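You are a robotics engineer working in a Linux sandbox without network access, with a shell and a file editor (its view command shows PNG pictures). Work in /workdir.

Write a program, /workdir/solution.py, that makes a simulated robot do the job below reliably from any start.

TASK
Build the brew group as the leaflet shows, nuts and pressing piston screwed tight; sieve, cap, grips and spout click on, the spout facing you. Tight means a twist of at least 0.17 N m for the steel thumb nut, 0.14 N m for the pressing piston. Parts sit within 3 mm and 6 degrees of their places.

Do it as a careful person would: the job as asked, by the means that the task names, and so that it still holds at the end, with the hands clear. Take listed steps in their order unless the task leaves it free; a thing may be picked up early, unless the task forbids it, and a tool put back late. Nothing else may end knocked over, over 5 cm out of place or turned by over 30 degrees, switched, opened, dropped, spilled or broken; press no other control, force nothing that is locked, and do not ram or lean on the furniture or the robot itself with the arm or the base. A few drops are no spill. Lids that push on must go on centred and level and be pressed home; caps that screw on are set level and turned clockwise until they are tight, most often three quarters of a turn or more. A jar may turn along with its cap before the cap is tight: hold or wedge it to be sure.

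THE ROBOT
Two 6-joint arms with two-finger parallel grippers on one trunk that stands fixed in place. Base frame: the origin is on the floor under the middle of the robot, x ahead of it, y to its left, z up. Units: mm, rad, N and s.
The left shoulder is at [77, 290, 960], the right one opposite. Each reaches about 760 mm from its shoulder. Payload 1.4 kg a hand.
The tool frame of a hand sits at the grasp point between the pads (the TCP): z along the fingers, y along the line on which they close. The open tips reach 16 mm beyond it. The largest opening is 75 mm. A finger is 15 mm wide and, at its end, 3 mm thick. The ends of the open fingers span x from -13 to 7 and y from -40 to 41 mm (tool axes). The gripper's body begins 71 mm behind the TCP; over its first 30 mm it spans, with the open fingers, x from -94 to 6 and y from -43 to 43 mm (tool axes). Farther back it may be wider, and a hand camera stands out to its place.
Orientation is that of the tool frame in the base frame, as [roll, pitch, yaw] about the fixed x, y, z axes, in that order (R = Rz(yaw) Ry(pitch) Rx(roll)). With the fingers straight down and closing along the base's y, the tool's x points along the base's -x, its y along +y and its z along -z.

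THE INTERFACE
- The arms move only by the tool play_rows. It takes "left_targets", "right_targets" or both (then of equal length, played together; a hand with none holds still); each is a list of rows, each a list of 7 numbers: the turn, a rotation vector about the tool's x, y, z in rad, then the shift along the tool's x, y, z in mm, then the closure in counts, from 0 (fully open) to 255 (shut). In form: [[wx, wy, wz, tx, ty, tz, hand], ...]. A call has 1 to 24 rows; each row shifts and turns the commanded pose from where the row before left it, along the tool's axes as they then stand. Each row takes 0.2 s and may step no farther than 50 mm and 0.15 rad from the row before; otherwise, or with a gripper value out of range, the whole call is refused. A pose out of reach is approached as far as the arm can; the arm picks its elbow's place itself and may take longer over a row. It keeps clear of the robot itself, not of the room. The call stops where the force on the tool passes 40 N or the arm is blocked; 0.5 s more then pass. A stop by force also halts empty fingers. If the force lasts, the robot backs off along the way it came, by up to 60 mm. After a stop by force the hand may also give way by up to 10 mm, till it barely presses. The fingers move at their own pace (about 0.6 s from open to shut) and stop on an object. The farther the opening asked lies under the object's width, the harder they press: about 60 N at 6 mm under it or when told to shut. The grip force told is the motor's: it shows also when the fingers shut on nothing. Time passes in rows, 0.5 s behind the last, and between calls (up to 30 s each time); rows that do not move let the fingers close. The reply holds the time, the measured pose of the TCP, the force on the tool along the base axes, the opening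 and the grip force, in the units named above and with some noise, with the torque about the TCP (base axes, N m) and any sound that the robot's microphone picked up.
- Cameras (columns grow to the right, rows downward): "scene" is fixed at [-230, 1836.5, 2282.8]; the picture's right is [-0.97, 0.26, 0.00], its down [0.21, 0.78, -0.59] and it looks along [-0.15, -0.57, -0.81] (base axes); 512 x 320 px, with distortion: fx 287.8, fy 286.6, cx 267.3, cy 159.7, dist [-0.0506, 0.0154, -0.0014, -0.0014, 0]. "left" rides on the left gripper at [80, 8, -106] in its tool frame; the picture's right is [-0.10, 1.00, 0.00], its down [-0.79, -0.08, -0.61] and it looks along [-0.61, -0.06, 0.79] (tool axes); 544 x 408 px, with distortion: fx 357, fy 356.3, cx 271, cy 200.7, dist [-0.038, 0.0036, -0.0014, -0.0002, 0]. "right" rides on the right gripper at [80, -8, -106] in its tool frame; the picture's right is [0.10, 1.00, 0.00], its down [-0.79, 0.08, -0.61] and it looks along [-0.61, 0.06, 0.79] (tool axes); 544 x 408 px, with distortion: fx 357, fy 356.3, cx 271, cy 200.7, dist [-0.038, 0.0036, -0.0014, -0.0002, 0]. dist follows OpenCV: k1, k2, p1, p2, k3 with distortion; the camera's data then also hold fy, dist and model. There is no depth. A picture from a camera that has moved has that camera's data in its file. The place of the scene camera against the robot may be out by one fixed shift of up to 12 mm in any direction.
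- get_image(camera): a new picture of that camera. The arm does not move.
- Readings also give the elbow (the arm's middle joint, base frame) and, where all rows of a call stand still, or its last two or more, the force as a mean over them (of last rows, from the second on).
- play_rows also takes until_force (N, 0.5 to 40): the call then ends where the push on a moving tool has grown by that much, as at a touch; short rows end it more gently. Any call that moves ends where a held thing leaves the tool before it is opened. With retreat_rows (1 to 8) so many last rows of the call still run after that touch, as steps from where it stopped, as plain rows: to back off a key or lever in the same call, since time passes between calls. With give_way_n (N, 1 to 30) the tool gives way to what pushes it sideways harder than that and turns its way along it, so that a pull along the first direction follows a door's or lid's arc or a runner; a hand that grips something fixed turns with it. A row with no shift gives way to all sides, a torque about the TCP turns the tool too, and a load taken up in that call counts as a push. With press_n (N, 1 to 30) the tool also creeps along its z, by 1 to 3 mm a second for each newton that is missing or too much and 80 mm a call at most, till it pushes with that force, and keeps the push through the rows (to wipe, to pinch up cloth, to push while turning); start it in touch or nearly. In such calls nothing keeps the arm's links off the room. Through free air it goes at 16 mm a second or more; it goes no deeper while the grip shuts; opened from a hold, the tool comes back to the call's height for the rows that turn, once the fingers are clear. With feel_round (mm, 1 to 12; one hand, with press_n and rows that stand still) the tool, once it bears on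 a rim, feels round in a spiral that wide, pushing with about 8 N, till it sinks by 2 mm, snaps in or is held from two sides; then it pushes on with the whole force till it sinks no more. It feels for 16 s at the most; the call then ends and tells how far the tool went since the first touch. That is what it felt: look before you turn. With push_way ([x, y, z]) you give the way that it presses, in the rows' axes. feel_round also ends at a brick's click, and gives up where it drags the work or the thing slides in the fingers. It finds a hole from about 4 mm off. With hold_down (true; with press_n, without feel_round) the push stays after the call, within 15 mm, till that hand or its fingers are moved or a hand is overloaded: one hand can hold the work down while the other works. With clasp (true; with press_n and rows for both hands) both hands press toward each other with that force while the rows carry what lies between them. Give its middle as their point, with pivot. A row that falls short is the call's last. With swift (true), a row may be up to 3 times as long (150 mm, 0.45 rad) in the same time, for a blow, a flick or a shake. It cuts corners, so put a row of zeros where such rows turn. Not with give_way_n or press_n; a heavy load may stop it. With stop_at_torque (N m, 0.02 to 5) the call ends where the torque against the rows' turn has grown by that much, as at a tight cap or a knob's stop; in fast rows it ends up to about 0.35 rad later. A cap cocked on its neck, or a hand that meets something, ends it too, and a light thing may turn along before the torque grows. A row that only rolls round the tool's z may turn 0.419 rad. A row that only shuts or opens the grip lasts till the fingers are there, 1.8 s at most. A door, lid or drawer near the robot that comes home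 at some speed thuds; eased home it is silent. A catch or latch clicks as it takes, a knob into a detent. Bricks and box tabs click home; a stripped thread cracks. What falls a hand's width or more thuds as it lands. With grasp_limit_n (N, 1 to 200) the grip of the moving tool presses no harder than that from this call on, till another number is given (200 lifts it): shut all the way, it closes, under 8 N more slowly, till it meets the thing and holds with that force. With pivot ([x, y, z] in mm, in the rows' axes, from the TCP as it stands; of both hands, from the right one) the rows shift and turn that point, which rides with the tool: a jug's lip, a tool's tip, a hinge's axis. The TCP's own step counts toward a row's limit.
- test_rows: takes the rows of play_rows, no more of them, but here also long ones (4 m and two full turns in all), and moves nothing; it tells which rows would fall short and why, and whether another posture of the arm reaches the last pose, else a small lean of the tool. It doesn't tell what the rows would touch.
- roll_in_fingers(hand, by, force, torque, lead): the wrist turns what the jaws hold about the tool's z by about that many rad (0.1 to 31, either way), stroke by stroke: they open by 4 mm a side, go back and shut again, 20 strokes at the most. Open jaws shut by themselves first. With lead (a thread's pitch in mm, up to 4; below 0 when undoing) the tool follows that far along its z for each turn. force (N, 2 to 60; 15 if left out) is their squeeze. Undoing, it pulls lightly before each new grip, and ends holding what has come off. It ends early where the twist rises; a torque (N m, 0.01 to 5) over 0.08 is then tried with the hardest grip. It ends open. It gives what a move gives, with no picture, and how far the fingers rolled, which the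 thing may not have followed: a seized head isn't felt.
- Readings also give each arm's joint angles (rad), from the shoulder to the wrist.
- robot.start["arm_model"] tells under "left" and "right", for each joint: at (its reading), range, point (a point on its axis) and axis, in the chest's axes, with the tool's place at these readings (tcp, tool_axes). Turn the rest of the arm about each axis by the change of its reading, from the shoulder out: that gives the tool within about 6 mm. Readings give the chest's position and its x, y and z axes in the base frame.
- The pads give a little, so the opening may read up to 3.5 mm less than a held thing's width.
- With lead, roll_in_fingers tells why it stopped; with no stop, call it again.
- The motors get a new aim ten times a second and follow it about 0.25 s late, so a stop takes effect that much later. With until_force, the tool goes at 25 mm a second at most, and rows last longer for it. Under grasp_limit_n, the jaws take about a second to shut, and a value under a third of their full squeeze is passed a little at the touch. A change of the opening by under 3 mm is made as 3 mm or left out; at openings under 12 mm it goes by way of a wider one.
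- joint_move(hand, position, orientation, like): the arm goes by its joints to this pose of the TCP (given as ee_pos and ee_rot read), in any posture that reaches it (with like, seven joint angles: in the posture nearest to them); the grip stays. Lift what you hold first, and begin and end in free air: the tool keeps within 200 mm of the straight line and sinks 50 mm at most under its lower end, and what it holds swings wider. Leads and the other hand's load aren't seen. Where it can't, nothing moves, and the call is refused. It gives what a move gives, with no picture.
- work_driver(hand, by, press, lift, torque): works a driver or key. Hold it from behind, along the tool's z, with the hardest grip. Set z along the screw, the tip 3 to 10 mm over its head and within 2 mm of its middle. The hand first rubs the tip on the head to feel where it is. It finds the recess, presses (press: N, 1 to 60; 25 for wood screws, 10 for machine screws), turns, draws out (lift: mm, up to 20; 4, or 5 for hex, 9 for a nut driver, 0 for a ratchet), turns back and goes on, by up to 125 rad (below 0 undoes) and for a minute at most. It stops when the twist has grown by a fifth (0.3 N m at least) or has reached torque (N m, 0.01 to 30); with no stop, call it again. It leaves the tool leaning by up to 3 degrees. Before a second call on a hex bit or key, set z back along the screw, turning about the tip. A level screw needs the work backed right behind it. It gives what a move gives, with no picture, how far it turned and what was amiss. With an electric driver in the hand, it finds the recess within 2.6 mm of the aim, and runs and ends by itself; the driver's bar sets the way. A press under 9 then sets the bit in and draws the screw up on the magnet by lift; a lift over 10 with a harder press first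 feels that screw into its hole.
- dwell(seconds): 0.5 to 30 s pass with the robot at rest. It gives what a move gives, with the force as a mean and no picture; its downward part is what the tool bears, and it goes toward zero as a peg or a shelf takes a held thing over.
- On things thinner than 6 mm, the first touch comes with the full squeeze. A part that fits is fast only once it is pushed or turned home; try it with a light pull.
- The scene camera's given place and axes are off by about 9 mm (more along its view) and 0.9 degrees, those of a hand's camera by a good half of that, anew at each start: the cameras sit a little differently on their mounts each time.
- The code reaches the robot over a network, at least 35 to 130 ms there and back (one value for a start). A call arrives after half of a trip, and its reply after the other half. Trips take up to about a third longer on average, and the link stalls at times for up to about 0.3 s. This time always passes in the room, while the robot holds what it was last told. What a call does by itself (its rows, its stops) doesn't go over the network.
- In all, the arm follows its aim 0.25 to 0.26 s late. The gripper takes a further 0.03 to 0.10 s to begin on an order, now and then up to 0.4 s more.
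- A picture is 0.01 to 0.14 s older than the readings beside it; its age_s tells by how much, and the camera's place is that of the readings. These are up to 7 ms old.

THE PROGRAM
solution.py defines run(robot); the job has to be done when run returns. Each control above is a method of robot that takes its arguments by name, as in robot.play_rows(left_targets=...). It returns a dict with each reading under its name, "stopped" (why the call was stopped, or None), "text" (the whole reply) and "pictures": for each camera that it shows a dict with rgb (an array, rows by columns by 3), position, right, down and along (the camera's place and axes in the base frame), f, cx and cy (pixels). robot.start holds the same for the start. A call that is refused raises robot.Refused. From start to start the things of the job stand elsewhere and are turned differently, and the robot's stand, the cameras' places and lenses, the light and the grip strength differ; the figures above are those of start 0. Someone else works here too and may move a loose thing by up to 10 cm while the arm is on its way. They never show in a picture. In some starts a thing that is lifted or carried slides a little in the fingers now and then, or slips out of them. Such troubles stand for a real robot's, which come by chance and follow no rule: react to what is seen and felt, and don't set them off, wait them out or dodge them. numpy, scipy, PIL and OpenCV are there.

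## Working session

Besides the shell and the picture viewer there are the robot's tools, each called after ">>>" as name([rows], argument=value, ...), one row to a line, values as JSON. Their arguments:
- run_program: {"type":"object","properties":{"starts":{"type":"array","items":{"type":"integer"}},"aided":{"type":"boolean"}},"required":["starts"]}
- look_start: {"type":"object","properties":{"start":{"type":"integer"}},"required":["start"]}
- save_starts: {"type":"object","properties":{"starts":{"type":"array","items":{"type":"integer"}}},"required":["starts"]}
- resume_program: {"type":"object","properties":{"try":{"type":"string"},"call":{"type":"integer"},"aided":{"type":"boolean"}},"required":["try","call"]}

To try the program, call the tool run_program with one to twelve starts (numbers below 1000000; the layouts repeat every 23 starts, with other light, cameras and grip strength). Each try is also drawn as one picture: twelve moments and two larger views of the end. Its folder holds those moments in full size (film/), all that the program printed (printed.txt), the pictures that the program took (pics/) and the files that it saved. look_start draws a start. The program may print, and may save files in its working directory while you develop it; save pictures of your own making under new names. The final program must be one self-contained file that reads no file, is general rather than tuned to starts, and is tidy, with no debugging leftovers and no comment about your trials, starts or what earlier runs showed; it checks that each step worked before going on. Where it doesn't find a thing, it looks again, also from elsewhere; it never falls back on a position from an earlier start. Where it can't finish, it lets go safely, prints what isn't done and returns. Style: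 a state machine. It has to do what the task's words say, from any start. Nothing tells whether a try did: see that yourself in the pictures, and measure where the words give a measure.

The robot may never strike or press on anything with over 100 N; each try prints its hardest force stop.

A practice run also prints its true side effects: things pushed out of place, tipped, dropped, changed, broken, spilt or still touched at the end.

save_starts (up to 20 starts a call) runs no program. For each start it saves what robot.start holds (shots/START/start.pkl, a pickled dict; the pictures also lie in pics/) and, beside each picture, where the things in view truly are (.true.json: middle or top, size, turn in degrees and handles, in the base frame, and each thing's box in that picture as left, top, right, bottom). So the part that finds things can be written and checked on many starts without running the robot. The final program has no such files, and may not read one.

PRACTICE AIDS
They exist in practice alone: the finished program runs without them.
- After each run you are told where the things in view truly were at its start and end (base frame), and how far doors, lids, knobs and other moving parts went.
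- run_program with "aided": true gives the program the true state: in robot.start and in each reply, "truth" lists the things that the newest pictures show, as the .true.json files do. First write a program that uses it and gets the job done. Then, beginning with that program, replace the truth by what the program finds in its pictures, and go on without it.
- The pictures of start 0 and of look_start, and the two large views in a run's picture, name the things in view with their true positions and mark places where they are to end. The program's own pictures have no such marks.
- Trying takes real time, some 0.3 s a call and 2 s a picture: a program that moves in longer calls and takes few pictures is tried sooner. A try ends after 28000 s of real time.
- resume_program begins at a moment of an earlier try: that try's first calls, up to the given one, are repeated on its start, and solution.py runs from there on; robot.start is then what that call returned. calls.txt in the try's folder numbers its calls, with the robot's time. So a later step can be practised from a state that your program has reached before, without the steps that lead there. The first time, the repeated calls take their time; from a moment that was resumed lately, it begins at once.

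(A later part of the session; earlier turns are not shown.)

```bash
cd /workdir; cat src/m_worker.py
```

```text
# ---------------------------------------------------------------- skills: moving, looking, taking and fitting

SURVEY = {  # x, y, z, heading, pitch, lean
    "left": ((270, 540, 970, -40, 5, -5), (310, 480, 940, -20, 10, -15), (410, 550, 940, -50, 15, 5),
             (470, 370, 940, 90, 10, 0), (500, 410, 1000, -40, 15, 10), (440, 330, 940, -40, 15, -10),
             (310, 310, 940, -40, 15, -15), (500, 120, 940, -30, 15, -15), (400, 20, 940, -70, 15, 0)),
    "right": ((300, -440, 940, 50, 5, 10), (370, -420, 940, 30, 10, 15), (490, -370, 940, 90, -30, 0),
              (520, -280, 970, 30, 15, 0), (420, -240, 940, -40, 10, 0), (310, -260, 940, 30, 15, 15),
              (420, -280, 940, 50, 15, 10), (450, -120, 940, 90, 5, 0), (360, 50, 940, 40, 15, 15))}
CLOSE_UPS = ((0, -85, -75, 60), (0, -85, 75, 25), (0, 85, 75, 50), (0, 85, -75, 30), (1, -85, 95, 45))  # board, x, y, elevation
IN_FINGERS = sigmas((1.0, 0.2, 1.0), (1.0, 3.0, 1.0))
SLID = sigmas((5, 0, 5), (0, 20, 0))
PLAY = sigmas(0.15, 0.2)


class Worker:
    def __init__(self, robot):
        self.body = Body(robot)
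        self.arms = list(self.body.arms.values())
        self.bench, self.base, self.built = None, None, {}
        self.drag_force = 4.0

    # -- moving

    def space(self, arm, but=None):
        other = self.body.other(arm)
        return Space(arm, self.bench, but, [other.balls(other.q)])

    def travel(self, arm, goal, width=None):
        """Takes an arm to a posture on a free way; the other arm makes room if it has to."""
        other = self.body.other(arm)
        if self.space(arm).clearance(goal) < min(Space(arm, self.bench).clearance(goal), 5):
            self.park(other)
        change = width is not None and abs(width - arm.width) > 3
        early = change and self.space(arm).clearance(arm.q, width) > 8
        arm.width = width if early else arm.width
        way = self.space(arm).path(goal, patient=self.parked(other))
        if way is None and not self.parked(other):
            if not np.allclose(goal, parking(arm)):
                self.park(other)
            way = self.space(arm).path(goal)
        if way is None:
            raise Trouble("no free way for the %s arm" % arm.hand)
        done = self.body.follow(arm, way, 30 if len(way) > 1 else 40, width if early else None)
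        if not done or (abs(offset(arm.pose_at(goal), arm.tool)) > sigmas(16, 4)).any():
            raise Trouble("the %s arm was held up" % arm.hand)
        if change and not early:
            self.body.grip(arm, width)

    def parked(self, arm):
        return abs(arm.q - parking(arm)).max() < 0.1

    def park(self, arm):
        if not self.parked(arm):
            self.travel(arm, parking(arm))

    # -- looking

    def survey(self):
        """Pictures of the whole bench from well above it; each time from somewhat other places."""
        shots = []
        for arm in self.arms:
            for k, (*place, heading, pitch, lean) in enumerate(SURVEY[arm.hand]):
                elsewhere = standing(*RANDOM.normal(0, [20, 20, 0, 0.15]) * bool(self.bench))
                goal = arm.joints_for(hand_pose(place, heading * DEG, pitch * DEG, lean * DEG) @ elsewhere).clip(*JOINT_RANGE)
                if not self.bench:
                    self.body.follow(arm, [goal], width={0: 75, 1: 45, 2: 14}.get(k))
                elif self.space(arm).clearance(goal) > 12:
                    self.travel(arm, goal, 14)
                shots.append(self.body.look(arm))
            self.park(arm) if self.bench else self.body.follow(arm, [parking(arm)])
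        return shots

    def adjust(self, shots, sightings):
        calibrate(self.arms, [sighting for sighting in sightings if sighting.count > 20])
        for shot in shots:
            shot.locate()

    def register(self, shots, boards, spread, reaches):
        """Fits the arms' errors and the places of the boards and the base to the edges in some pictures."""
        things, landmarks = self.bench.things if self.bench else [], boards + [self.base] * bool(self.base)
        sightings = [Sighting(shot, landmark, things, spread, reaches) for shot in shots for landmark in landmarks]
        self.adjust(shots, [sighting for sighting in sightings if sighting.support > 0.35])
        self.bench = Bench(boards, *colour_plan(shots, "table"), things)

    def take_stock(self, steps):
        """Calibrates the cameras and the arms on the boards and the base, and finds the parts."""
        self.bench = self.base = None
        for arm in self.arms:
            self.body.rest(arm)
            self.body.follow(arm, [parking(arm)])
        shots = self.survey()
        for arm in self.arms:
            own = [shot for shot in shots if shot.arm is arm]
            fit_mount(arm, own[:2] + own[4::2])
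            arm.tint = table_tint([shot.picture for shot in own])
        self.adjust(shots, [])
        boards = rough_boards(shots)
        for reach in (50, 25, 10):
            self.adjust(shots, [Sighting(shot, board, [], sigmas(8, 3), (reach, reach), ColourPicture(shot, ["wood"], ["table"]))
                                for shot in shots for board in boards])
        self.register(shots, boards, sigmas(8, 3), (5, 4, 3, 2))
        self.base = Thing("base", self.find_base(shots))
        self.bench.things = [self.base]
        self.register(shots, boards, sigmas(8, 3), (4, 3, 2, 1.5))
        self.register(shots, boards, sigmas(8, 3), (3, 2, 1.5, 1.5))
        self.find_parts(shots, steps)
        shots += self.close_ups()
        self.register(shots, boards, sigmas(5, 0.5), (8, 6, 4, 3, 2))
        self.register(shots, boards, sigmas(8, 3), (3, 2, 1.5, 1.5))
        for thing in self.find_parts(shots, steps):
            self.bench.things.append(thing)
            if not self.inspect(thing):
                self.bench.things.remove(thing)

    def close_ups(self):
        """Pictures of the boards from as low as the arms work."""
        shots = []
        for k, arm in enumerate(self.arms):
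            for across, x, y, elevation in CLOSE_UPS:
                board = self.bench.boards[k - across]
                with contextlib.suppress(Trouble):
                    spot = apply(board.T, [(x, SIDE[arm.hand] * y, 20)])
                    shots.append(self.view_of(board, 210, [arm], shots[-1:], elevation, spot))
            self.park(arm)
        return shots

    def search(self, steps):
        """Finds the boards and the loose parts anew."""
        shots = self.survey()
        for board in self.bench.boards:
            starts = board.T, fit_by_colour(board.kind, board.T, shots)
            board.T = max((fit_thing(board.kind, T, shots, self.bench.things, LYING_FLAT) for T in starts), key=first)[1]
        self.bench = Bench(self.bench.boards, *colour_plan(shots, "table"), self.bench.things)
        self.find_parts(shots, steps)

    def find_base(self, shots, near=np.zeros(3), within=2000):
        score, T = Search(self.bench, shots, self.loose).find("base", near, within)
        if score < 0.3:
            raise Trouble("the base was not found")
        options = T, T @ turn(Z, np.pi)
        if self.base:
            return max(options, key=lambda option: option[:3, 0] @ self.base.T[:3, 0])
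        return max(options, key=lambda option: label_contrast(option, shots))

    @property
    def loose(self):
        return [thing for thing in self.bench.things if thing is not self.base and thing not in self.built]

    def find_parts(self, shots, steps):
        """Finds the parts for some steps anew. Gives those that were known before and are not found again."""
        earlier, self.bench.things = self.loose, [self.base, *self.built]
        search, lost = Search(self.bench, shots, self.bench.things), []
        for kind in sorted((step.kind for step in steps), key=list(PAINT).index):
            known = next((thing for thing in earlier if thing.kind == kind and thing not in lost
                          and all(np.linalg.norm(thing.middle - other.middle) > 12 for other in self.loose)), None)
            score, T = search.find(kind, hint=known and known.T)
            if score > 0.28 and (score > FOUND or not known or np.linalg.norm(Thing(kind, T).middle - known.middle) < 20):
                self.bench.things.append(Thing(kind, T))
                search.add(self.bench.things[-1])
            elif known:
                lost.append(known)
            trace_thing(kind, score, T)
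        return lost

    def view_of(self, thing, distance, arms, shots=(), elevation=55, points=None):
        """A picture of a thing, or of some points at it, from another side than the given ones."""
        return self.body.look(self.aim_at(thing, distance, arms, [shot.camera for shot in shots], elevation, points))

    def aim_at(self, thing, distance, arms, cameras, elevation, points=None):
        """Takes the best placed of the arms to a good view, and gives that arm."""
        points = apply(thing.T, probes(thing.kind)) if points is None else points
        screens = [other.shown() for other in self.bench.things if other is not thing and np.linalg.norm(other.middle - thing.middle) < 220]
        options = []
        for arm in arms:
            other = self.body.other(arm)
            hand = [Shown(solid, [Link(other.tool @ T)]) for solid, T in other.shapes()] if len(arms) == 1 else []
            space = self.space(arm) if hand else Space(arm, self.bench)
            cost, goal = space.viewpoint(points, distance, cameras, elevation, screens + hand)
            options.append((cost + 0.25 * self.parked(arm) + np.linalg.norm(SHOULDERS[arm.hand] - thing.middle) / 2000, arm, goal))
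        _, arm, goal = min(options, key=first)
        if goal is None:
            raise Trouble("no view of the " + thing.kind)
        if len(arms) > 1 and np.linalg.norm(self.body.other(arm).tool[:3, 3] - thing.middle) < 250:
            self.park(self.body.other(arm))
        self.travel(arm, goal, WIDEST)
        return arm

    def inspect(self, thing):
        """Takes a close look at a loose part from two sides, or more if it is unclear or not where it was."""
        shots, others = [], [other for other in self.bench.things if other is not thing]
        for extra, enough in ((0, None), (0, FOUND), (120, FOUND), (0, 0.36), (120, 0.33), (0, 0.3)):
            shots = shots[-3:] + [self.view_of(thing, 160 + 1.2 * thing.solid.radius + extra, self.arms, shots[-2:])]
            if enough:
                score, T = Search(self.bench, shots, others).find(thing.kind, thing.middle, 60 if len(shots) == 2 else 160, thing.T)
                trace_thing(thing.kind, score, T, shots)
                if score > 0.3:
                    moved = np.linalg.norm(apply(T, thing.solid.middle) - thing.middle)
                    thing.T = T
                    if score > enough and moved < (30 if score > FOUND else 5):
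                        return True
        return False

    def move_build(self, T):
        for thing in [*self.built, self.base]:
            thing.T = T @ inv(self.base.T) @ thing.T

    def measure(self, shots, holder=None, free=None):
        """Fits the build, the hands and a held part to pictures that were all taken as things now stand.

        Gives the likeness of each thing, and for each arm the change from its own reckoning to the fit.
        """
        stand = Link(self.base.T, sigmas((0.7, 0.7, 0.02), (0.01, 0.01, 0.4)))
        tools = {arm: Link(arm.tool, sigmas(0.6, 0.1)) for arm in self.arms}
        items = {self.base: Shown(self.base.solid, [stand])}
        for thing in self.built:
            spread = sigmas(2, 4) if thing is free else PLAY
            items[thing] = Shown(thing.solid, [stand, Link(inv(stand.T) @ thing.T, spread)])
        if holder:
            free = holder.held
            items[free] = Shown(free.solid, [tools[holder], Link(PAD, IN_FINGERS), Link(inv(PAD) @ holder.in_hand)])
        views = []
        for shot in shots:
            other = self.body.other(shot.arm)
            hand = [Shown(solid, [tools[other], Link(T)], 0) for solid, T in other.shapes()]
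            views.append(shot.view([*items.values(), *hand], tools[shot.arm]))
        fit(views, (7, 5, 4, 3, 2, 1.5), 300)
        if free and fit_anew(free.kind, items[free], shots, views, SLID if holder else sigmas((2, 2, 6), 7)):
            fit(views, (3, 2, 1.5), 300)
        for thing, item in items.items():
            thing.T = chained(item.links)
        if holder:
            holder.in_hand = chained(items[free].links[1:])
        trace_views(views, items[free or self.base])
        return ({thing: mean_likeness(thing.kind, item, shots, views) for thing, item in items.items()},
                {arm: tools[arm].T @ inv(arm.tool) for arm in self.arms})

    # -- the base

    def look_at_base(self):
        shots, riders = [], [Thing(thing.kind, inv(self.base.T) @ thing.T) for thing in self.built]
        for _ in range(3):
            shots.append(self.view_of(self.base, 290, [arm for arm in self.arms if not arm.held], shots))
            score, T = refit_base(self.base.T, shots, self.loose, riders)
            if score < FOUND and len(shots) > 1:
                score, T = refit_base(self.find_base(shots, self.base.middle, 200), shots, self.loose, riders)
            trace_thing("base", score, T)
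            if score > FOUND:
                return self.move_build(T)
        raise Trouble("the base was not found")

    def drag_base(self, goal):
        """Takes the base by a rod, bears half its weight and slides it some way toward its goal."""
        taken = (self.bench.ground(PLAN) > TABLE) | (self.bench.room == 0) & (PLAN[..., 0] > self.bench.near_edge + 20)
        for thing in self.loose:
            taken[cells_of(thing.cloud)] = True
        room, options = depth_in(~taken) - depth_in(taken), []
        for side in (1, -1):
            way = pulls(self.base.T, goal, side, room)
            for part in (way, way[:1]):
                if found := rod_grasp(self.arms, self.bench, self.base, side, part):
                    options.append((base_error(part[-1][1], goal, room) + found[0], side, part, *found[1:]))
                    break
        if not options:
            raise Trouble("no hold on the base")
        _, side, way, arm, tool = min(options, key=first)
        self.park(self.body.other(arm))
        self.travel(arm, arm.joints_for(tool @ shift(z=-LIFT)), 36)
        self.body.line(arm, tool)
        self.body.grip(arm, 0)
        for pull, _ in way if 4 < arm.width < 10 else ():
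            self.move_build(dragged(self.base.T, side, self.haul(arm, pull)))
        self.body.rest(arm)
        self.body.line(arm, arm.tool @ shift(z=-LIFT), width=36)

    def haul(self, arm, pull):
        """Pulls ever harder until the hand has come most of a way. Gives the way it came."""
        start, force, moved = arm.tool, 0.7 * self.drag_force, np.zeros(3)
        for attempt in range(4):
            shares = np.r_[0, 0, np.linspace(0, 1, int(np.linalg.norm(pull - moved) / 5) + 2), np.ones(4)]
            efforts = np.r_[0.33, 0.67, np.ones(len(shares) - 4), 0.5, 0]
            path = [arm.joints_for(pose(moved + share * (pull - moved)) @ start) for share in shares]
            forces = np.outer(efforts, force * unit(pull - moved) + 10 * Z)
            self.body.play(arm, [aim + arm.pushing(q, push) for aim, q, push in zip(arm.lead(path), path, forces)])
            moved = (arm.tool - start)[:3, 3] * [1, 1, 0]
            left = (pull - moved) @ unit(pull)
            force = self.drag_force = np.clip(force + 0.12 * left + (left > 0.6 * np.linalg.norm(pull)), 1, 16)
            trace('  haul', arm.hand, pull, moved, force)
            if left < 2 + 0.15 * np.linalg.norm(pull):
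                break
        return moved

    # -- taking and putting down

    def last_look(self, arm, thing):
        """A part's likeness from just over it, and how far off the arm reckons it. The things round it tell the height."""
        shot, tool = self.body.look(arm), Link(arm.tool, sigmas(1.0, 0.05))
        near = [other for other in self.bench.things + self.bench.boards
                if other is not thing and np.linalg.norm(other.middle - thing.middle) < 150 + other.solid.radius]
        spreads = np.outer([3] + [1] * len(near), sigmas((0.5, 0.5, 0.05), (0.02, 0.02, 0.3)))
        items = [Shown(one.solid, [Link(pose(one.middle), spread), Link(pose(-one.middle) @ one.T)])
                 for one, spread in zip([thing, *near], spreads)]
        view = shot.view(items, tool)
        fit([view], (10, 9, 7, 5, 4, 3, 2, 1.5), 160)
        trace_views([view], items[0])
        seen = arm.tool @ inv(tool.T) @ chained(items[0].links)
        return likeness(thing.kind, shot, view, items[0])[0], apply(seen, thing.solid.middle) - thing.middle

    def take(self, thing, move):
        """Picks a part up. Tells whether it was there."""
        arm, body = move.arm, self.body
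        self.park(body.other(arm))
        self.travel(arm, arm.joints_for(shift(z=LIFT) @ move.pick), move.opening)
        score, miss = self.last_look(arm, thing)
        trace('  take', thing.kind, arm.hand, score, miss)
        if score < 0.25 or np.linalg.norm(miss) > 8:
            return False
        tool = pose(miss) @ move.pick
        body.line(arm, shift(z=16) @ tool)
        if np.linalg.norm((arm.tool - tool)[:2, 3]) > (move.opening - move.grasp.width) / 5:
            body.correct(arm, shift(z=14) @ tool)
        if not self.close_on(thing, move, tool):
            return False
        body.line(arm, shift(z=LIFT) @ arm.tool)
        thing.T = arm.tool @ arm.in_hand
        return True

    def close_on(self, thing, move, tool):
        """Comes down on a part from just above and shuts the fingers. Tells whether they hold it as planned."""
        arm, body = move.arm, self.body
        sunk = self.space(arm).sunk(shift(z=-0.5) @ tool, move.opening)
        body.line(arm, shift(z=sunk + 0.5) @ tool, 5)
        for attempt in range(3):
            error = body.settle(arm, shift(z=sunk + 1.3 * attempt) @ tool, PAD[:3, 3], within=1.4, tries=3)
            if thing.kind == "piston ring":  # the inner finger comes to rest on the ring's peg
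                body.push(arm, PAD[:3, 3], Z, 3)
            slip = offset(arm.tool, tool)
            body.grip(arm, 0, SQUEEZE.get(thing.kind, 200))
            excess = arm.width - move.grasp.width
            trace('  shut', arm.width, move.grasp.width, error, slip * [1, 1, 1, 57, 57, 57])
            if -5.5 < excess < 1.8:
                arm.held, arm.in_hand = thing, nudge(np.eye(4), slip * [1, 0, 1, 0, 1, 0]) @ inv(move.grasp.T)
                return True
            if excess < 0 or attempt == 2:
                break
            body.grip(arm, move.opening)
        self.let_go(arm, move.opening)
        return False

    def let_go(self, arm, width, up=LIFT):
        self.body.rest(arm)
        if arm.held:
            arm.held.T, arm.held = arm.tool @ arm.in_hand, None
        self.body.line(arm, shift(z=up) @ arm.tool, 10, width)

    def put_down(self, move):
        arm, thing = move.arm, move.arm.held
        self.park(self.body.other(arm))
        tool = move.goal @ move.grasp.T
        cloud = apply(tool @ arm.in_hand, thing.solid.extremes)
        tool = shift(z=(self.bench.ground(cloud) - cloud[:, 2]).max()) @ tool
        self.travel(arm, arm.joints_for(shift(z=LIFT) @ tool))
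        self.body.line(arm, shift(z=-3.5) @ tool, 7)
        self.let_go(arm, min(move.grasp.width + 16, WIDEST))

    # -- fitting

    def off_seat(self, thing, seat):
        """The twist from a seat to a built part, leaving out the turns that make no difference."""
        twists = offset(seat, thing.T @ symmetries(thing.kind, 360))
        return twists[np.linalg.norm(twists[:, 3:], axis=1).argmin()]

    def seat_of(self, step):
        """Where a step's part belongs, given how the part that takes it stands."""
        seat = self.base.T @ step.seat
        for host, earlier in self.built.items():
            if host.kind == HOSTS.get(step.kind):
                due, mouth_ = self.base.T @ earlier.seat, apply(seat, step.depth * Z)
                seat = pose((apply(nudge(due, self.off_seat(host, due)) @ inv(due), mouth_) - mouth_) * [0.8, 0.8, 1]) @ seat
        return seat

    def present(self, arm, step, spin, earlier):
        """Holds the part over its seat and looks at both with both cameras. Gives the seat as the arm reckons it."""
        thing, other, cloud = arm.held, self.body.other(arm), arm.held.solid.cloud
        foot = cloud[cloud[:, 2] < 12]
        foot = foot[::len(foot) // 30 + 1]
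        for attempt in range(3):
            tool = self.seat_of(step) @ shift(z=step.depth + 7) @ spin @ inv(arm.in_hand)
            if leeway(arm.joints_for(tool), 0.46) < 0.02:
                raise Trouble("the %s sits too far askew in the fingers" % thing.kind)
            if np.linalg.norm((tool - arm.tool)[:3, 3]) > 20:
                self.travel(arm, arm.joints_for(pose(10 * Z + self.seat_of(step)[:3, 2] * [16, 16, 4]) @ tool))
            elif self.space(arm).clearance(arm.joints_for(tool)) < Space(arm, self.bench).clearance(arm.joints_for(tool)) - 10:
                self.park(other)
            self.body.line(arm, tool, 6)
            thing.T = arm.tool @ arm.in_hand
            own = self.body.look(arm)
            if attempt and not self.parked(other):
                side = self.body.look(other)
            else:
                side = self.view_of(thing, 185 + thing.solid.radius / 2, [other], [own, *earlier], 25, apply(thing.T, np.r_[foot, foot - 7 * Z]))
            earlier[:] = [side]
            before = arm.in_hand
            scores, changes = self.measure([own, side], arm)
            trace('  scores', np.array(list(scores.values())), 'hand', offset(before, arm.in_hand) * [1, 1, 1, 57, 57, 57],
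                  'shift', [apply(changes[a], thing.middle) - thing.middle for a in self.arms], true_in(self.base, thing))
            if scores.pop(thing) < 0.12 or max(scores.values()) < 0.2:
                raise Trouble("the %s is not seen over its seat" % thing.kind)
            seat = inv(changes[arm]) @ self.seat_of(step) @ spin
            if np.linalg.norm(offset(seat, arm.tool @ arm.in_hand)[3:6 if thing.kind in NOT_ROUND else 5]) < step.askew:
                break
        return seat

    def short_of(self, arm, seat):
        """How far the held part still is from its seat; without end if it is beside it."""
        twist = offset(seat, arm.tool @ arm.in_hand)
        return twist[2] if np.linalg.norm(twist[:2]) < 4 else np.inf

    def enter(self, arm, entry, depth):
        """Pecks with the held part round the mouth of its seat until it goes in so deep. Tells whether it did."""
        body, axis, point = self.body, entry[:3, 2], arm.in_hand[:3, 3]
        span = min(arm.held.solid.radius, 40) if arm.held.kind in NOT_ROUND else 12

        def height():
            return offset(entry, arm.tool @ arm.in_hand)[2]

        for attempt in range(6):
            if self.short_of(arm, entry) < -depth:
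                break
            spot = entry @ pose(RANDOM.normal(0, 0.25 * attempt ** 0.5, 3) * [1, 1, 0])
            error = body.settle(arm, spot @ inv(arm.in_hand), point, axis, 0.5, (1.5, 12), 7, span)
            trace('  over', error, offset(entry, spot)[:2], offset(entry, arm.tool @ arm.in_hand) * [1, 1, 1, 57, 57, 57])
            body.advance(arm, spot @ inv(arm.in_hand), point, axis, 5.5 if axis[2] > 0.5 else 3)
            trace('  peck', offset(entry, arm.tool @ arm.in_hand) * [1, 1, 1, 57, 57, 57])
            if height() > -depth and (height() < -1 or attempt % 3 == 2 or axis[2] < 0.5):
                body.push(arm, point, axis, 4 if axis[2] > 0.5 else 5.5, 1.5)
                trace('  stir', offset(entry, arm.tool @ arm.in_hand) * [1, 1, 1, 57, 57, 57])
        return self.short_of(arm, entry) < -depth

    def insert(self, arm, step, seat):
        """Works the held part into its seat. Tells whether it went in."""
        body, axis, point = self.body, seat[:3, 2], arm.in_hand[:3, 3]
        if step.kind == "piston ring":  # it goes on as far as the finger in it lets it, and drops from there
            return self.enter(arm, seat @ shift(z=step.depth), min(apply(inv(arm.in_hand), TIP * Z)[2], 3.3) - 2)
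        if not self.enter(arm, seat @ shift(z=step.depth), 1.2 if step.press else 2.7):
            if not step.press or self.short_of(arm, seat) > step.depth + 1.5:
                return False
        if self.short_of(arm, seat) > step.proud + 5 and not step.press:
            body.line(arm, seat @ shift(z=step.proud - 3) @ inv(arm.in_hand), 6)
            trace('  slid', offset(seat, arm.tool @ arm.in_hand) * [1, 1, 1, 57, 57, 57])
        for force, stir in ((0.5 * step.press, 1.5), (step.press, 0), (1.4 * step.press, 2)) if step.press else ((4, 1), (9, 2.5), (20, 3)):
            if body.snapped if step.press else self.short_of(arm, seat) < step.proud + (1.5 if force < 10 else 3):
                return True
            body.push(arm, point, axis, force, stir)
            trace('  push', force, stir, offset(seat, arm.tool @ arm.in_hand) * [1, 1, 1, 57, 57, 57])
        return self.short_of(arm, seat) < (step.depth - 2.5 if step.press else step.proud + 6) or bool(step.press and body.snapped)

    def withdraw(self, arm, step, seat):
        self.body.line(arm, seat @ shift(z=step.depth + 12) @ inv(arm.in_hand), 8)

    def misfit(self, thing, shots):
        """A built part's likeness in pictures, and the twist by which it is off its seat."""
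        scores, _ = self.measure(shots, free=thing)
        twist = self.off_seat(thing, self.seat_of(self.built[thing]))
        trace('  misfit', thing.kind, scores[thing], twist * [1, 1, 1, 57, 57, 57], true_in(self.base, thing))
        return scores[thing], twist

    def fresh_views(self, thing):
        """A picture of a built part with each hand, from other places than where they are."""
        for arm in self.arms:
            self.aim_at(thing, 190 + thing.solid.radius, [arm], [hand.tool @ hand.mount for hand in self.arms], 35)
        return [self.body.look(arm) for arm in self.arms if not self.parked(arm)]

    # -- screwing

    def run_on(self, arm):
        """Turns a part that has just been set on its thread as far as the hand can, so that the thread takes."""
        thing, sweep = arm.held, [arm.tool]
        thing.T, arm.held = arm.tool @ arm.in_hand, None
        space, onward = self.space(arm, thing), pose(thing.middle) @ turn(Z, -15 * DEG) @ pose(-thing.middle)
        while len(sweep) < 10:
            q = arm.joints_for(onward @ sweep[-1])
            if leeway(q) < 0.03 or space.clearance(q) < 0:
                break
            sweep.append(onward @ sweep[-1])
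        self.body.play(arm, turning(arm, sweep, 5), swift=True)
        trace('  run on', len(sweep), 'lag', (arm.aim - arm.at_ease) * 1000, 'off', offset(sweep[-1], arm.tool) * [1, 1, 1, 57, 57, 57])

    def screw(self, thing, step):
        """Turns a part down its thread with a light grip that slips in the end, then tightens it. Tells whether it is tight."""
        seat, width, body = self.seat_of(step), HOLDS[thing.kind][0][2], self.body
        arm, sweep = widest_sweep(self.arms, self.bench, thing, seat)
        if arm is None:
            raise Trouble("no hand can turn the " + thing.kind)
        self.park(body.other(arm))
        self.travel(arm, arm.joints_for(shift(z=24) @ sweep[0]), width + SCREW_PLAY)
        body.line(arm, sweep[0], 7)
        body.settle(arm, sweep[0], PAD[:3, 3], within=1.5, short=(-1.5, 2.5), tries=2)
        tight = False
        for stroke in range(8):
            body.play(arm, [width + SCREW_PLAY, *swinging_back(arm, sweep), 0] if stroke else [0], swift=True, grasp_limit_n=15)
            if abs(arm.width - width) > 4:
                break
            free = body.play(arm, turning(arm, sweep, 4), swift=True, stop_at_torque=0.2)
            trace('  stroke', free, 'off', offset(sweep[-1], arm.tool) * [1, 1, 1, 57, 57, 57], arm.width, body.reading[arm.hand + "_ft_torque"])
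            stiff = not free or abs(body.reading[arm.hand + "_ft_torque"][2]) > 0.1
            if DEV.peek: self.misfit(thing, [body.look(arm)]); trace(true_of(thing.kind, thing.middle))
            body.rest(arm)
            if (stiff or stroke == 7) and (tight := self.tighten(arm, sweep, width, step.torque)):
                break
        self.let_go(arm, width + SCREW_PLAY, 20)
        return tight

    def tighten(self, arm, sweep, width, torque):
        """Takes a part hard and twists it with well over a torque. Tells whether it held out against that."""
        self.body.play(arm, [width + SCREW_PLAY, *swinging_back(arm, sweep, 2), 0], swift=True, grasp_limit_n=200)
        for _ in range(2 if abs(arm.width - width) < 4 else 0):
            before, lag = arm.q[5], arm.resistance(arm.q)[1][5]
            twisting = jacobian(arm.hand, arm.q)[5] * -1000 * (torque + 0.2) / STIFFNESS - lag * np.eye(6)[5]
            self.body.play(arm, [arm.at_ease + share * twisting for share in (0.5, 1, 1, 1)])
            trace('  tighten', (arm.q[5] - before) * 1000, (arm.aim - arm.at_ease) * 1000, self.body.reading[arm.hand + "_ft_torque"], arm.width)
            if before - arm.q[5] < 0.012:
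                return True
        return False
```

```bash
cd /workdir; cat src/n_job.py src/z_dev.py; cat tools/devrun.py
```

```text
# ---------------------------------------------------------------- the job, as a state machine

SQUEEZE = {"piston ring": 12}
PATIENCE = 16  # how often a state may be entered for one step


class Job:
    """Each state is a method that gives the name of the next one."""

    def __init__(self, robot):
        self.worker, self.steps, self.state = Worker(robot), list(STEPS), "survey"
        self.thing, self.move, self.seat, self.side_views = None, None, None, []
        self.visits, self.faults = collections.Counter(), []

    def run(self):
        while self.state:
            trace_state(self)
            self.visits[self.state] += 1
            try:
                self.state = getattr(self, self.state)() if self.visits[self.state] <= PATIENCE else "finish"
            except (Trouble, self.worker.body.robot.Refused) as trouble:
                print("Trouble: %s." % trouble)
                self.state = "survey" if self.state == "survey" else "recover"

    def survey(self):
        self.worker.take_stock(self.steps)
        return "choose"

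    def search(self):
        self.worker.search(self.steps)
        return "choose"

    def stand(self, step):
        """Where the base is to stand for a step: near the robot, but at first with room for the pin in front of it."""
        bench = self.worker.bench
        ahead = 464 if step.kind in ("ejector piston", "locking pin") else np.clip(bench.near_edge + 42, 366, 385)
        middle = np.mean([board.T[1, 3] for board in bench.boards])
        return standing(ahead, middle - np.clip(middle, -15, 15), TABLE, -np.pi / 2)

    def base_is_placed(self):
        stand = self.stand(self.steps[0])
        leeway = [30, 24, 12 * DEG] if stand[0, 3] > 400 else [16, 11, 3.5 * DEG]
        return (abs(offset(stand, self.worker.base.T)[[0, 1, 5]]) < leeway).all()

    def handling(self, thing):
        step = next(step for step in self.steps[:1] + STEPS if step.kind == thing.kind)
        seat = self.stand(step) @ step.seat if self.state == "clear_way" else self.worker.seat_of(step)
        return Handling(self.worker.arms, self.worker.bench, thing, step, seat)

    def lane(self, points):
        """How far points are from the way of the base to its last stand."""
        corners = [T[:2, 3] for T in (self.worker.base.T, self.stand(self.steps[0]), self.stand(self.steps[-1]))]
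        line = np.linspace(corners[:2], corners[1:], 8).reshape(-1, 2)
        return np.linalg.norm(points[..., None, :2] - line, axis=-1).min(-1)

    def clear_way(self):
        worker = self.worker
        for thing in worker.loose:
            cloud = thing.cloud
            if (self.lane(cloud) < np.where(worker.bench.ground(cloud) > TABLE, 0, 145)).any():
                if not worker.inspect(thing):
                    continue
                allowed = self.lane(PLAN) > 190 + thing.solid.radius
                if move := self.handling(thing).detour(allowed):
                    if worker.take(thing, move):
                        worker.put_down(move)
                    return "clear_way"
        return "place_base"

    def place_base(self):
        self.worker.look_at_base()
        if self.base_is_placed():
            return "choose"
        self.worker.drag_base(self.stand(self.steps[0]))
        return "place_base"

    def choose(self):
        if not self.steps:
            return "finish"
        if len(self.worker.built) < 3 and not self.base_is_placed():
            return "clear_way"
        parts = [thing for thing in self.worker.loose if thing.kind == self.steps[0].kind]
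        if not parts:
            return "search"
        self.thing = min(parts, key=lambda thing: np.linalg.norm(thing.middle - self.worker.base.middle))
        return "fetch"

    def fetch(self):
        worker, thing = self.worker, self.thing
        racked = any(np.linalg.norm((T - thing.T)[:3, 3]) < 5 for T in worker.bench.racked(thing.kind))
        if (self.visits["fetch"] > 1 or not racked) and not worker.inspect(thing):
            return "search"
        self.move, direct = self.handling(thing).next_move()
        trace_move(self.move, direct)
        if self.move is None:
            raise Trouble("the %s cannot be picked up" % thing.kind)
        if not worker.take(thing, self.move):
            return "fetch"
        if direct:
            self.side_views, worker.body.snapped = [], False
            return "present"
        worker.put_down(self.move)
        return "fetch"

    def present(self):
        self.seat = self.worker.present(self.move.arm, self.steps[0], self.move.goal, self.side_views)
        return "insert"

    def insert(self):
        worker, step, arm = self.worker, self.steps[0], self.move.arm
        if worker.insert(arm, step, self.seat):
            return "release"
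        worker.withdraw(arm, step, self.seat)
        return "present" if self.visits["insert"] % 3 else "recover"

    def release(self):
        worker, step, arm = self.worker, self.steps[0], self.move.arm
        height = worker.short_of(arm, self.seat) if step.torque else 0
        worker.built[self.thing] = step
        if step.torque:
            worker.run_on(arm)
        worker.let_go(arm, self.move.grasp.width + 2 * LET_GO, 22)
        self.thing.T = worker.seat_of(step) @ shift(z=height) @ self.move.goal
        return "check"

    def check(self):
        """Looks at the part just placed; from elsewhere too, if it does not seem to sit right."""
        worker, step, thing = self.worker, self.steps[0], self.thing
        due = thing.T
        for elsewhere in (False, True):
            thing.T = due
            shots = worker.fresh_views(thing) if elsewhere else [worker.body.look(arm) for arm in worker.arms]
            score, twist = worker.misfit(thing, shots)
            low = twist[2] < 2.2 + (step.proud if step.torque else 0)
            if score > 0.25 and low and np.linalg.norm(twist[:2]) < 2.5 and np.linalg.norm(twist[3:]) < 5 * DEG:
                if step.press and not worker.body.snapped:
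                    return "regrip" if self.visits["regrip"] < 2 else self.put_up_with("has not clicked")
                return "screw" if step.torque else "done"
        if score > 0.3:
            return "regrip" if self.visits["regrip"] < 3 else self.put_up_with("does not sit right")
        del worker.built[thing]
        return "search"

    def regrip(self):
        """Takes a part again that is in its seat but not home."""
        worker, arm, thing = self.worker, self.move.arm, self.thing
        hold = self.move._replace(grasp=self.move.grasp._replace(T=inv(arm.in_hand)), opening=self.move.grasp.width + 2 * LET_GO)
        tool = thing.T @ hold.grasp.T
        worker.travel(arm, arm.joints_for(shift(z=22) @ tool), hold.opening)
        if not worker.close_on(thing, hold, tool):
            return "check"
        del worker.built[thing]
        return "insert"

    def screw(self):
        worker, step = self.worker, self.steps[0]
        tight = worker.screw(self.thing, step)
        score, twist = worker.misfit(self.thing, [worker.body.look(arm) for arm in worker.arms if not worker.parked(arm)])
        if score < 0.25 or np.linalg.norm(twist[:2]) > 4:
            return "check"
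        if tight and twist[2] < 2.5:
            return "done"
        return "screw" if self.visits["screw"] < 10 else self.put_up_with("is not tight")

    def put_up_with(self, fault):
        self.faults.append("The %s %s." % (self.thing.kind, fault))
        return "done"

    def done(self):
        self.steps.pop(0)
        self.thing, self.seat = None, None
        self.visits.clear()
        return "choose"

    def recover(self):
        """Frees both hands, and finds the base again."""
        worker = self.worker
        for arm in worker.arms:
            worker.body.rest(arm)
            if arm.held and self.seat is not None and worker.short_of(arm, self.seat) < self.steps[0].depth + 5:
                worker.withdraw(arm, self.steps[0], self.seat)
            elif not arm.held and arm.closure == 255:
                worker.let_go(arm, arm.width + 10, 25)
        worker.look_at_base()
        for arm in worker.arms:
            if arm.held:
                arm.held.T = arm.tool @ arm.in_hand
                worker.put_down(self.handling(arm.held).to_bench() or self.handling(arm.held).anyhow())
        return "check" if self.thing in worker.built else "choose"

    def finish(self):
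        """Lays down what is still held, takes the hands clear and tells what is not done."""
        worker = self.worker
        for arm in 2 * worker.arms if worker.bench else ():
            with contextlib.suppress(Trouble, worker.body.robot.Refused):
                if arm.held:
                    worker.put_down(self.handling(arm.held).anyhow())
                worker.park(arm)
        self.faults += ["The %s is not fitted." % step.kind for step in self.steps]
        print("\n".join(self.faults) or "The brew group is built.")


# development hooks (stripped by the build)
import pickle, sys, time, os, json, traceback
VERBOSE = 1
np.set_printoptions(legacy='1.25')
class DEV: limit = 1500; calls = 0; truth = []; pics = 0; stop = None; time = 0; seen = collections.Counter(); most = 4; skip = True; peek = False; cant = False
def trace(*a, level=1):
    if level <= VERBOSE: print('%4d' % DEV.calls, *[np.round(x, 2 if np.abs(x).max() < 1 else 1).tolist() if isinstance(x, (np.ndarray, float, np.floating)) or isinstance(x, list) and x and isinstance(x[0], np.ndarray) else x for x in a], flush=True)
def trace_call(arm, r):
    extra = [l for l in r['text'].split('\n') if l and not l.startswith(('left_', 'right_', 'time', 'chest', 'left joints', 'right joints'))]
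    if extra or r['stopped']: trace('   !', arm.hand, r['time'], r['stopped'], str(extra)[:330])
def trace_motion(arm, r, aims):
    with open('motion.pkl', 'ab') as f: pickle.dump((DEV.calls, arm.hand, arm.q, arm.aim, np.array(aims), read_joints(arm.hand, r), bool(arm.held), [x.name for x in traceback.extract_stack()[-7:-2]], r[arm.hand + '_contact_force'], r[arm.hand + '_ft_torque'], r[arm.hand + '_gripper_width']), f)
def true_of(kind, middle):
    c = [t for t in DEV.truth if KIND.get(t['name'], t['name']) == kind]
    if not c: return 'no truth'
    t = min(c, key=lambda t: np.linalg.norm(middle - t['centre'])); return f"off {(middle - t['centre']).round(1).tolist()} true yaw {t['yaw']} tilt {t['tilt']}"
def true_in(base, thing):
    b = [t for t in DEV.truth if t['name'] == 'brew group base'][0]; c = [t for t in DEV.truth if KIND.get(t['name'], t['name']) == thing.kind]
    if not c: return 'no truth'
    t = min(c, key=lambda t: np.linalg.norm(thing.middle - t['centre']))
    return f"mine {apply(inv(base.T), thing.middle).round(1).tolist()} true {apply(inv(standing(*b['centre'][:2], 740, b['yaw'] * DEG)), t['centre']).round(1).tolist()} tilt {t['tilt']} z {t['foot_top_z']}"
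def trace_thing(kind, score, T, shots=()):
    if T is None: return trace('  found', kind, 'NONE')
    th = Thing(kind, T); trace('  found', kind, score, th.middle.round(), 'yaw', round(yaw_of(T) / DEG), 'lean', round(lean_of(kind, T) / DEG), true_of(kind, th.middle))
    if shots: it = th.shown(); trace_views([s.view([it]) for s in shots], it)
def trace_views(views, item):
    try: sheet([overlay(v, crop=item, pad=45, size=420, text=str(DEV.calls)) for v in views], len(views), 'v%04d.jpg' % DEV.calls)
    except Exception as e: trace('no overlay', e)
def trace_move(m, direct):
    DEV.cant = m is None
    trace('  plan', 'NONE' if m is None else f"{'seat' if direct else 'bench'} {m.cost:.1f} {m.arm.hand} pick{angle_between(m.pick[:3,2],-Z)/DEG:.0f} put{angle_between((m.goal@m.grasp.T)[:3,2],-Z)/DEG:.0f} w{m.grasp.width:.0f}+{m.opening-m.grasp.width:.0f} {m.goal[:3,3].round()}")
class Halt(BaseException): pass
def trace_state(job):
    if job.state == 'choose' and hasattr(job, 'after_survey'): job.steps = job.after_survey; del job.after_survey
    b = job.worker.body; robot, reading = b.robot, b.reading; b.robot = None; b.reading = {k: v for k, v in reading.items() if k != 'pictures'}
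    blob = pickle.dumps(job); b.robot = robot
    import zlib; open('ck%04d.pkl' % DEV.calls, 'wb').write(zlib.compress(blob, 1))
    DEV.seen[job.state, len(job.steps)] += 1
    if DEV.skip and job.state == 'choose' and job.visits['insert'] >= 3: trace('SKIP'); job.done()
    if DEV.skip and DEV.cant:
        DEV.cant = False; trace('SKIP')
        if job.steps[0].kind == 'head plate': raise Halt()
        job.state = job.done()
    if DEV.stop and DEV.stop(job) or DEV.seen[job.state, len(job.steps)] > (12 if job.state in ('place_base', 'screw') else 2 if job.state in ('recover', 'search') else DEV.most): raise Halt()
class Counted:
    def __init__(self, robot): self._r = robot
    def __getattr__(self, name):
        f = getattr(self._r, name)
        if not callable(f) or name == 'Refused': return f
        def call(**kw):
            if time.time() - DEV.t0 > DEV.limit: raise Halt()
            r = f(**kw); DEV.calls += 1; DEV.time = r.get('time', DEV.time)
            if name == 'get_image':
                DEV.pics += 1; new = r.get('truth') or []
                for t in new:
                    old = [o for o in DEV.truth if o['name'] == t['name'] and not any(o is n for n in new)]
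                    twin = t['name'] in ('long spring', 'side frame', 'steel thumb nut', 'release grip')
                    DEV.truth = [o for o in DEV.truth if not (any(o is x for x in old) and (not twin or np.linalg.norm(np.subtract(o['centre'], t['centre'])) < 25))] + [t]
            return r
        return call
def dev_run(robot, stop=None, hook=None, steps=None):
    sys.stdout = open('out.txt', 'w', buffering=1); DEV.t0 = time.time(); DEV.stop = stop
    import types, zlib; m = sys.modules.setdefault(Job.__module__, types.ModuleType('x'))
    for k, v in list(globals().items()):
        if isinstance(v, type) and not hasattr(m, k): setattr(m, k, v)
    Thing.__getstate__ = lambda s: {k: v for k, v in s.__dict__.items() if k != 'solid'}
    Thing.__setstate__ = lambda s, d: s.__dict__.update(d, solid=SOLIDS[d['kind']])
    if robot.start.get('time', 1) > 0:
        run, call = open('/workdir/resume.txt').read().split(); DEV.calls = int(call)
        job = pickle.loads(zlib.decompress(open('/workdir/runs/%s/ck%04d.pkl' % (run, DEV.calls), 'rb').read())); job.worker.body.robot = Counted(robot)
        for a in job.worker.arms: a.__dict__.setdefault('bias', np.zeros(6))
        job.worker.built = {t: min((s for s in STEPS if s.kind == o.kind), key=lambda s: np.abs(s.seat - o.seat).sum()) for t, o in job.worker.built.items()}
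        if steps: job.steps = steps(int(os.getcwd().split('start')[-1]))
        job.steps = [min((s for s in STEPS if s.kind == o.kind), key=lambda s: np.abs(s.seat - o.seat).sum()) for o in job.steps]
    else:
        job = Job(Counted(robot))
        if steps: job.after_survey = steps(int(os.getcwd().split('start')[-1]))
    try: (hook or Job.run)(job)
    except Halt: pass
    except Exception: traceback.print_exc(file=sys.stdout)
import os
os.environ['OMP_NUM_THREADS']='1'; os.environ['OPENBLAS_NUM_THREADS']='1'
exec(open('/workdir/tools/dev.py').read())
cv2.setNumThreads(1)
```

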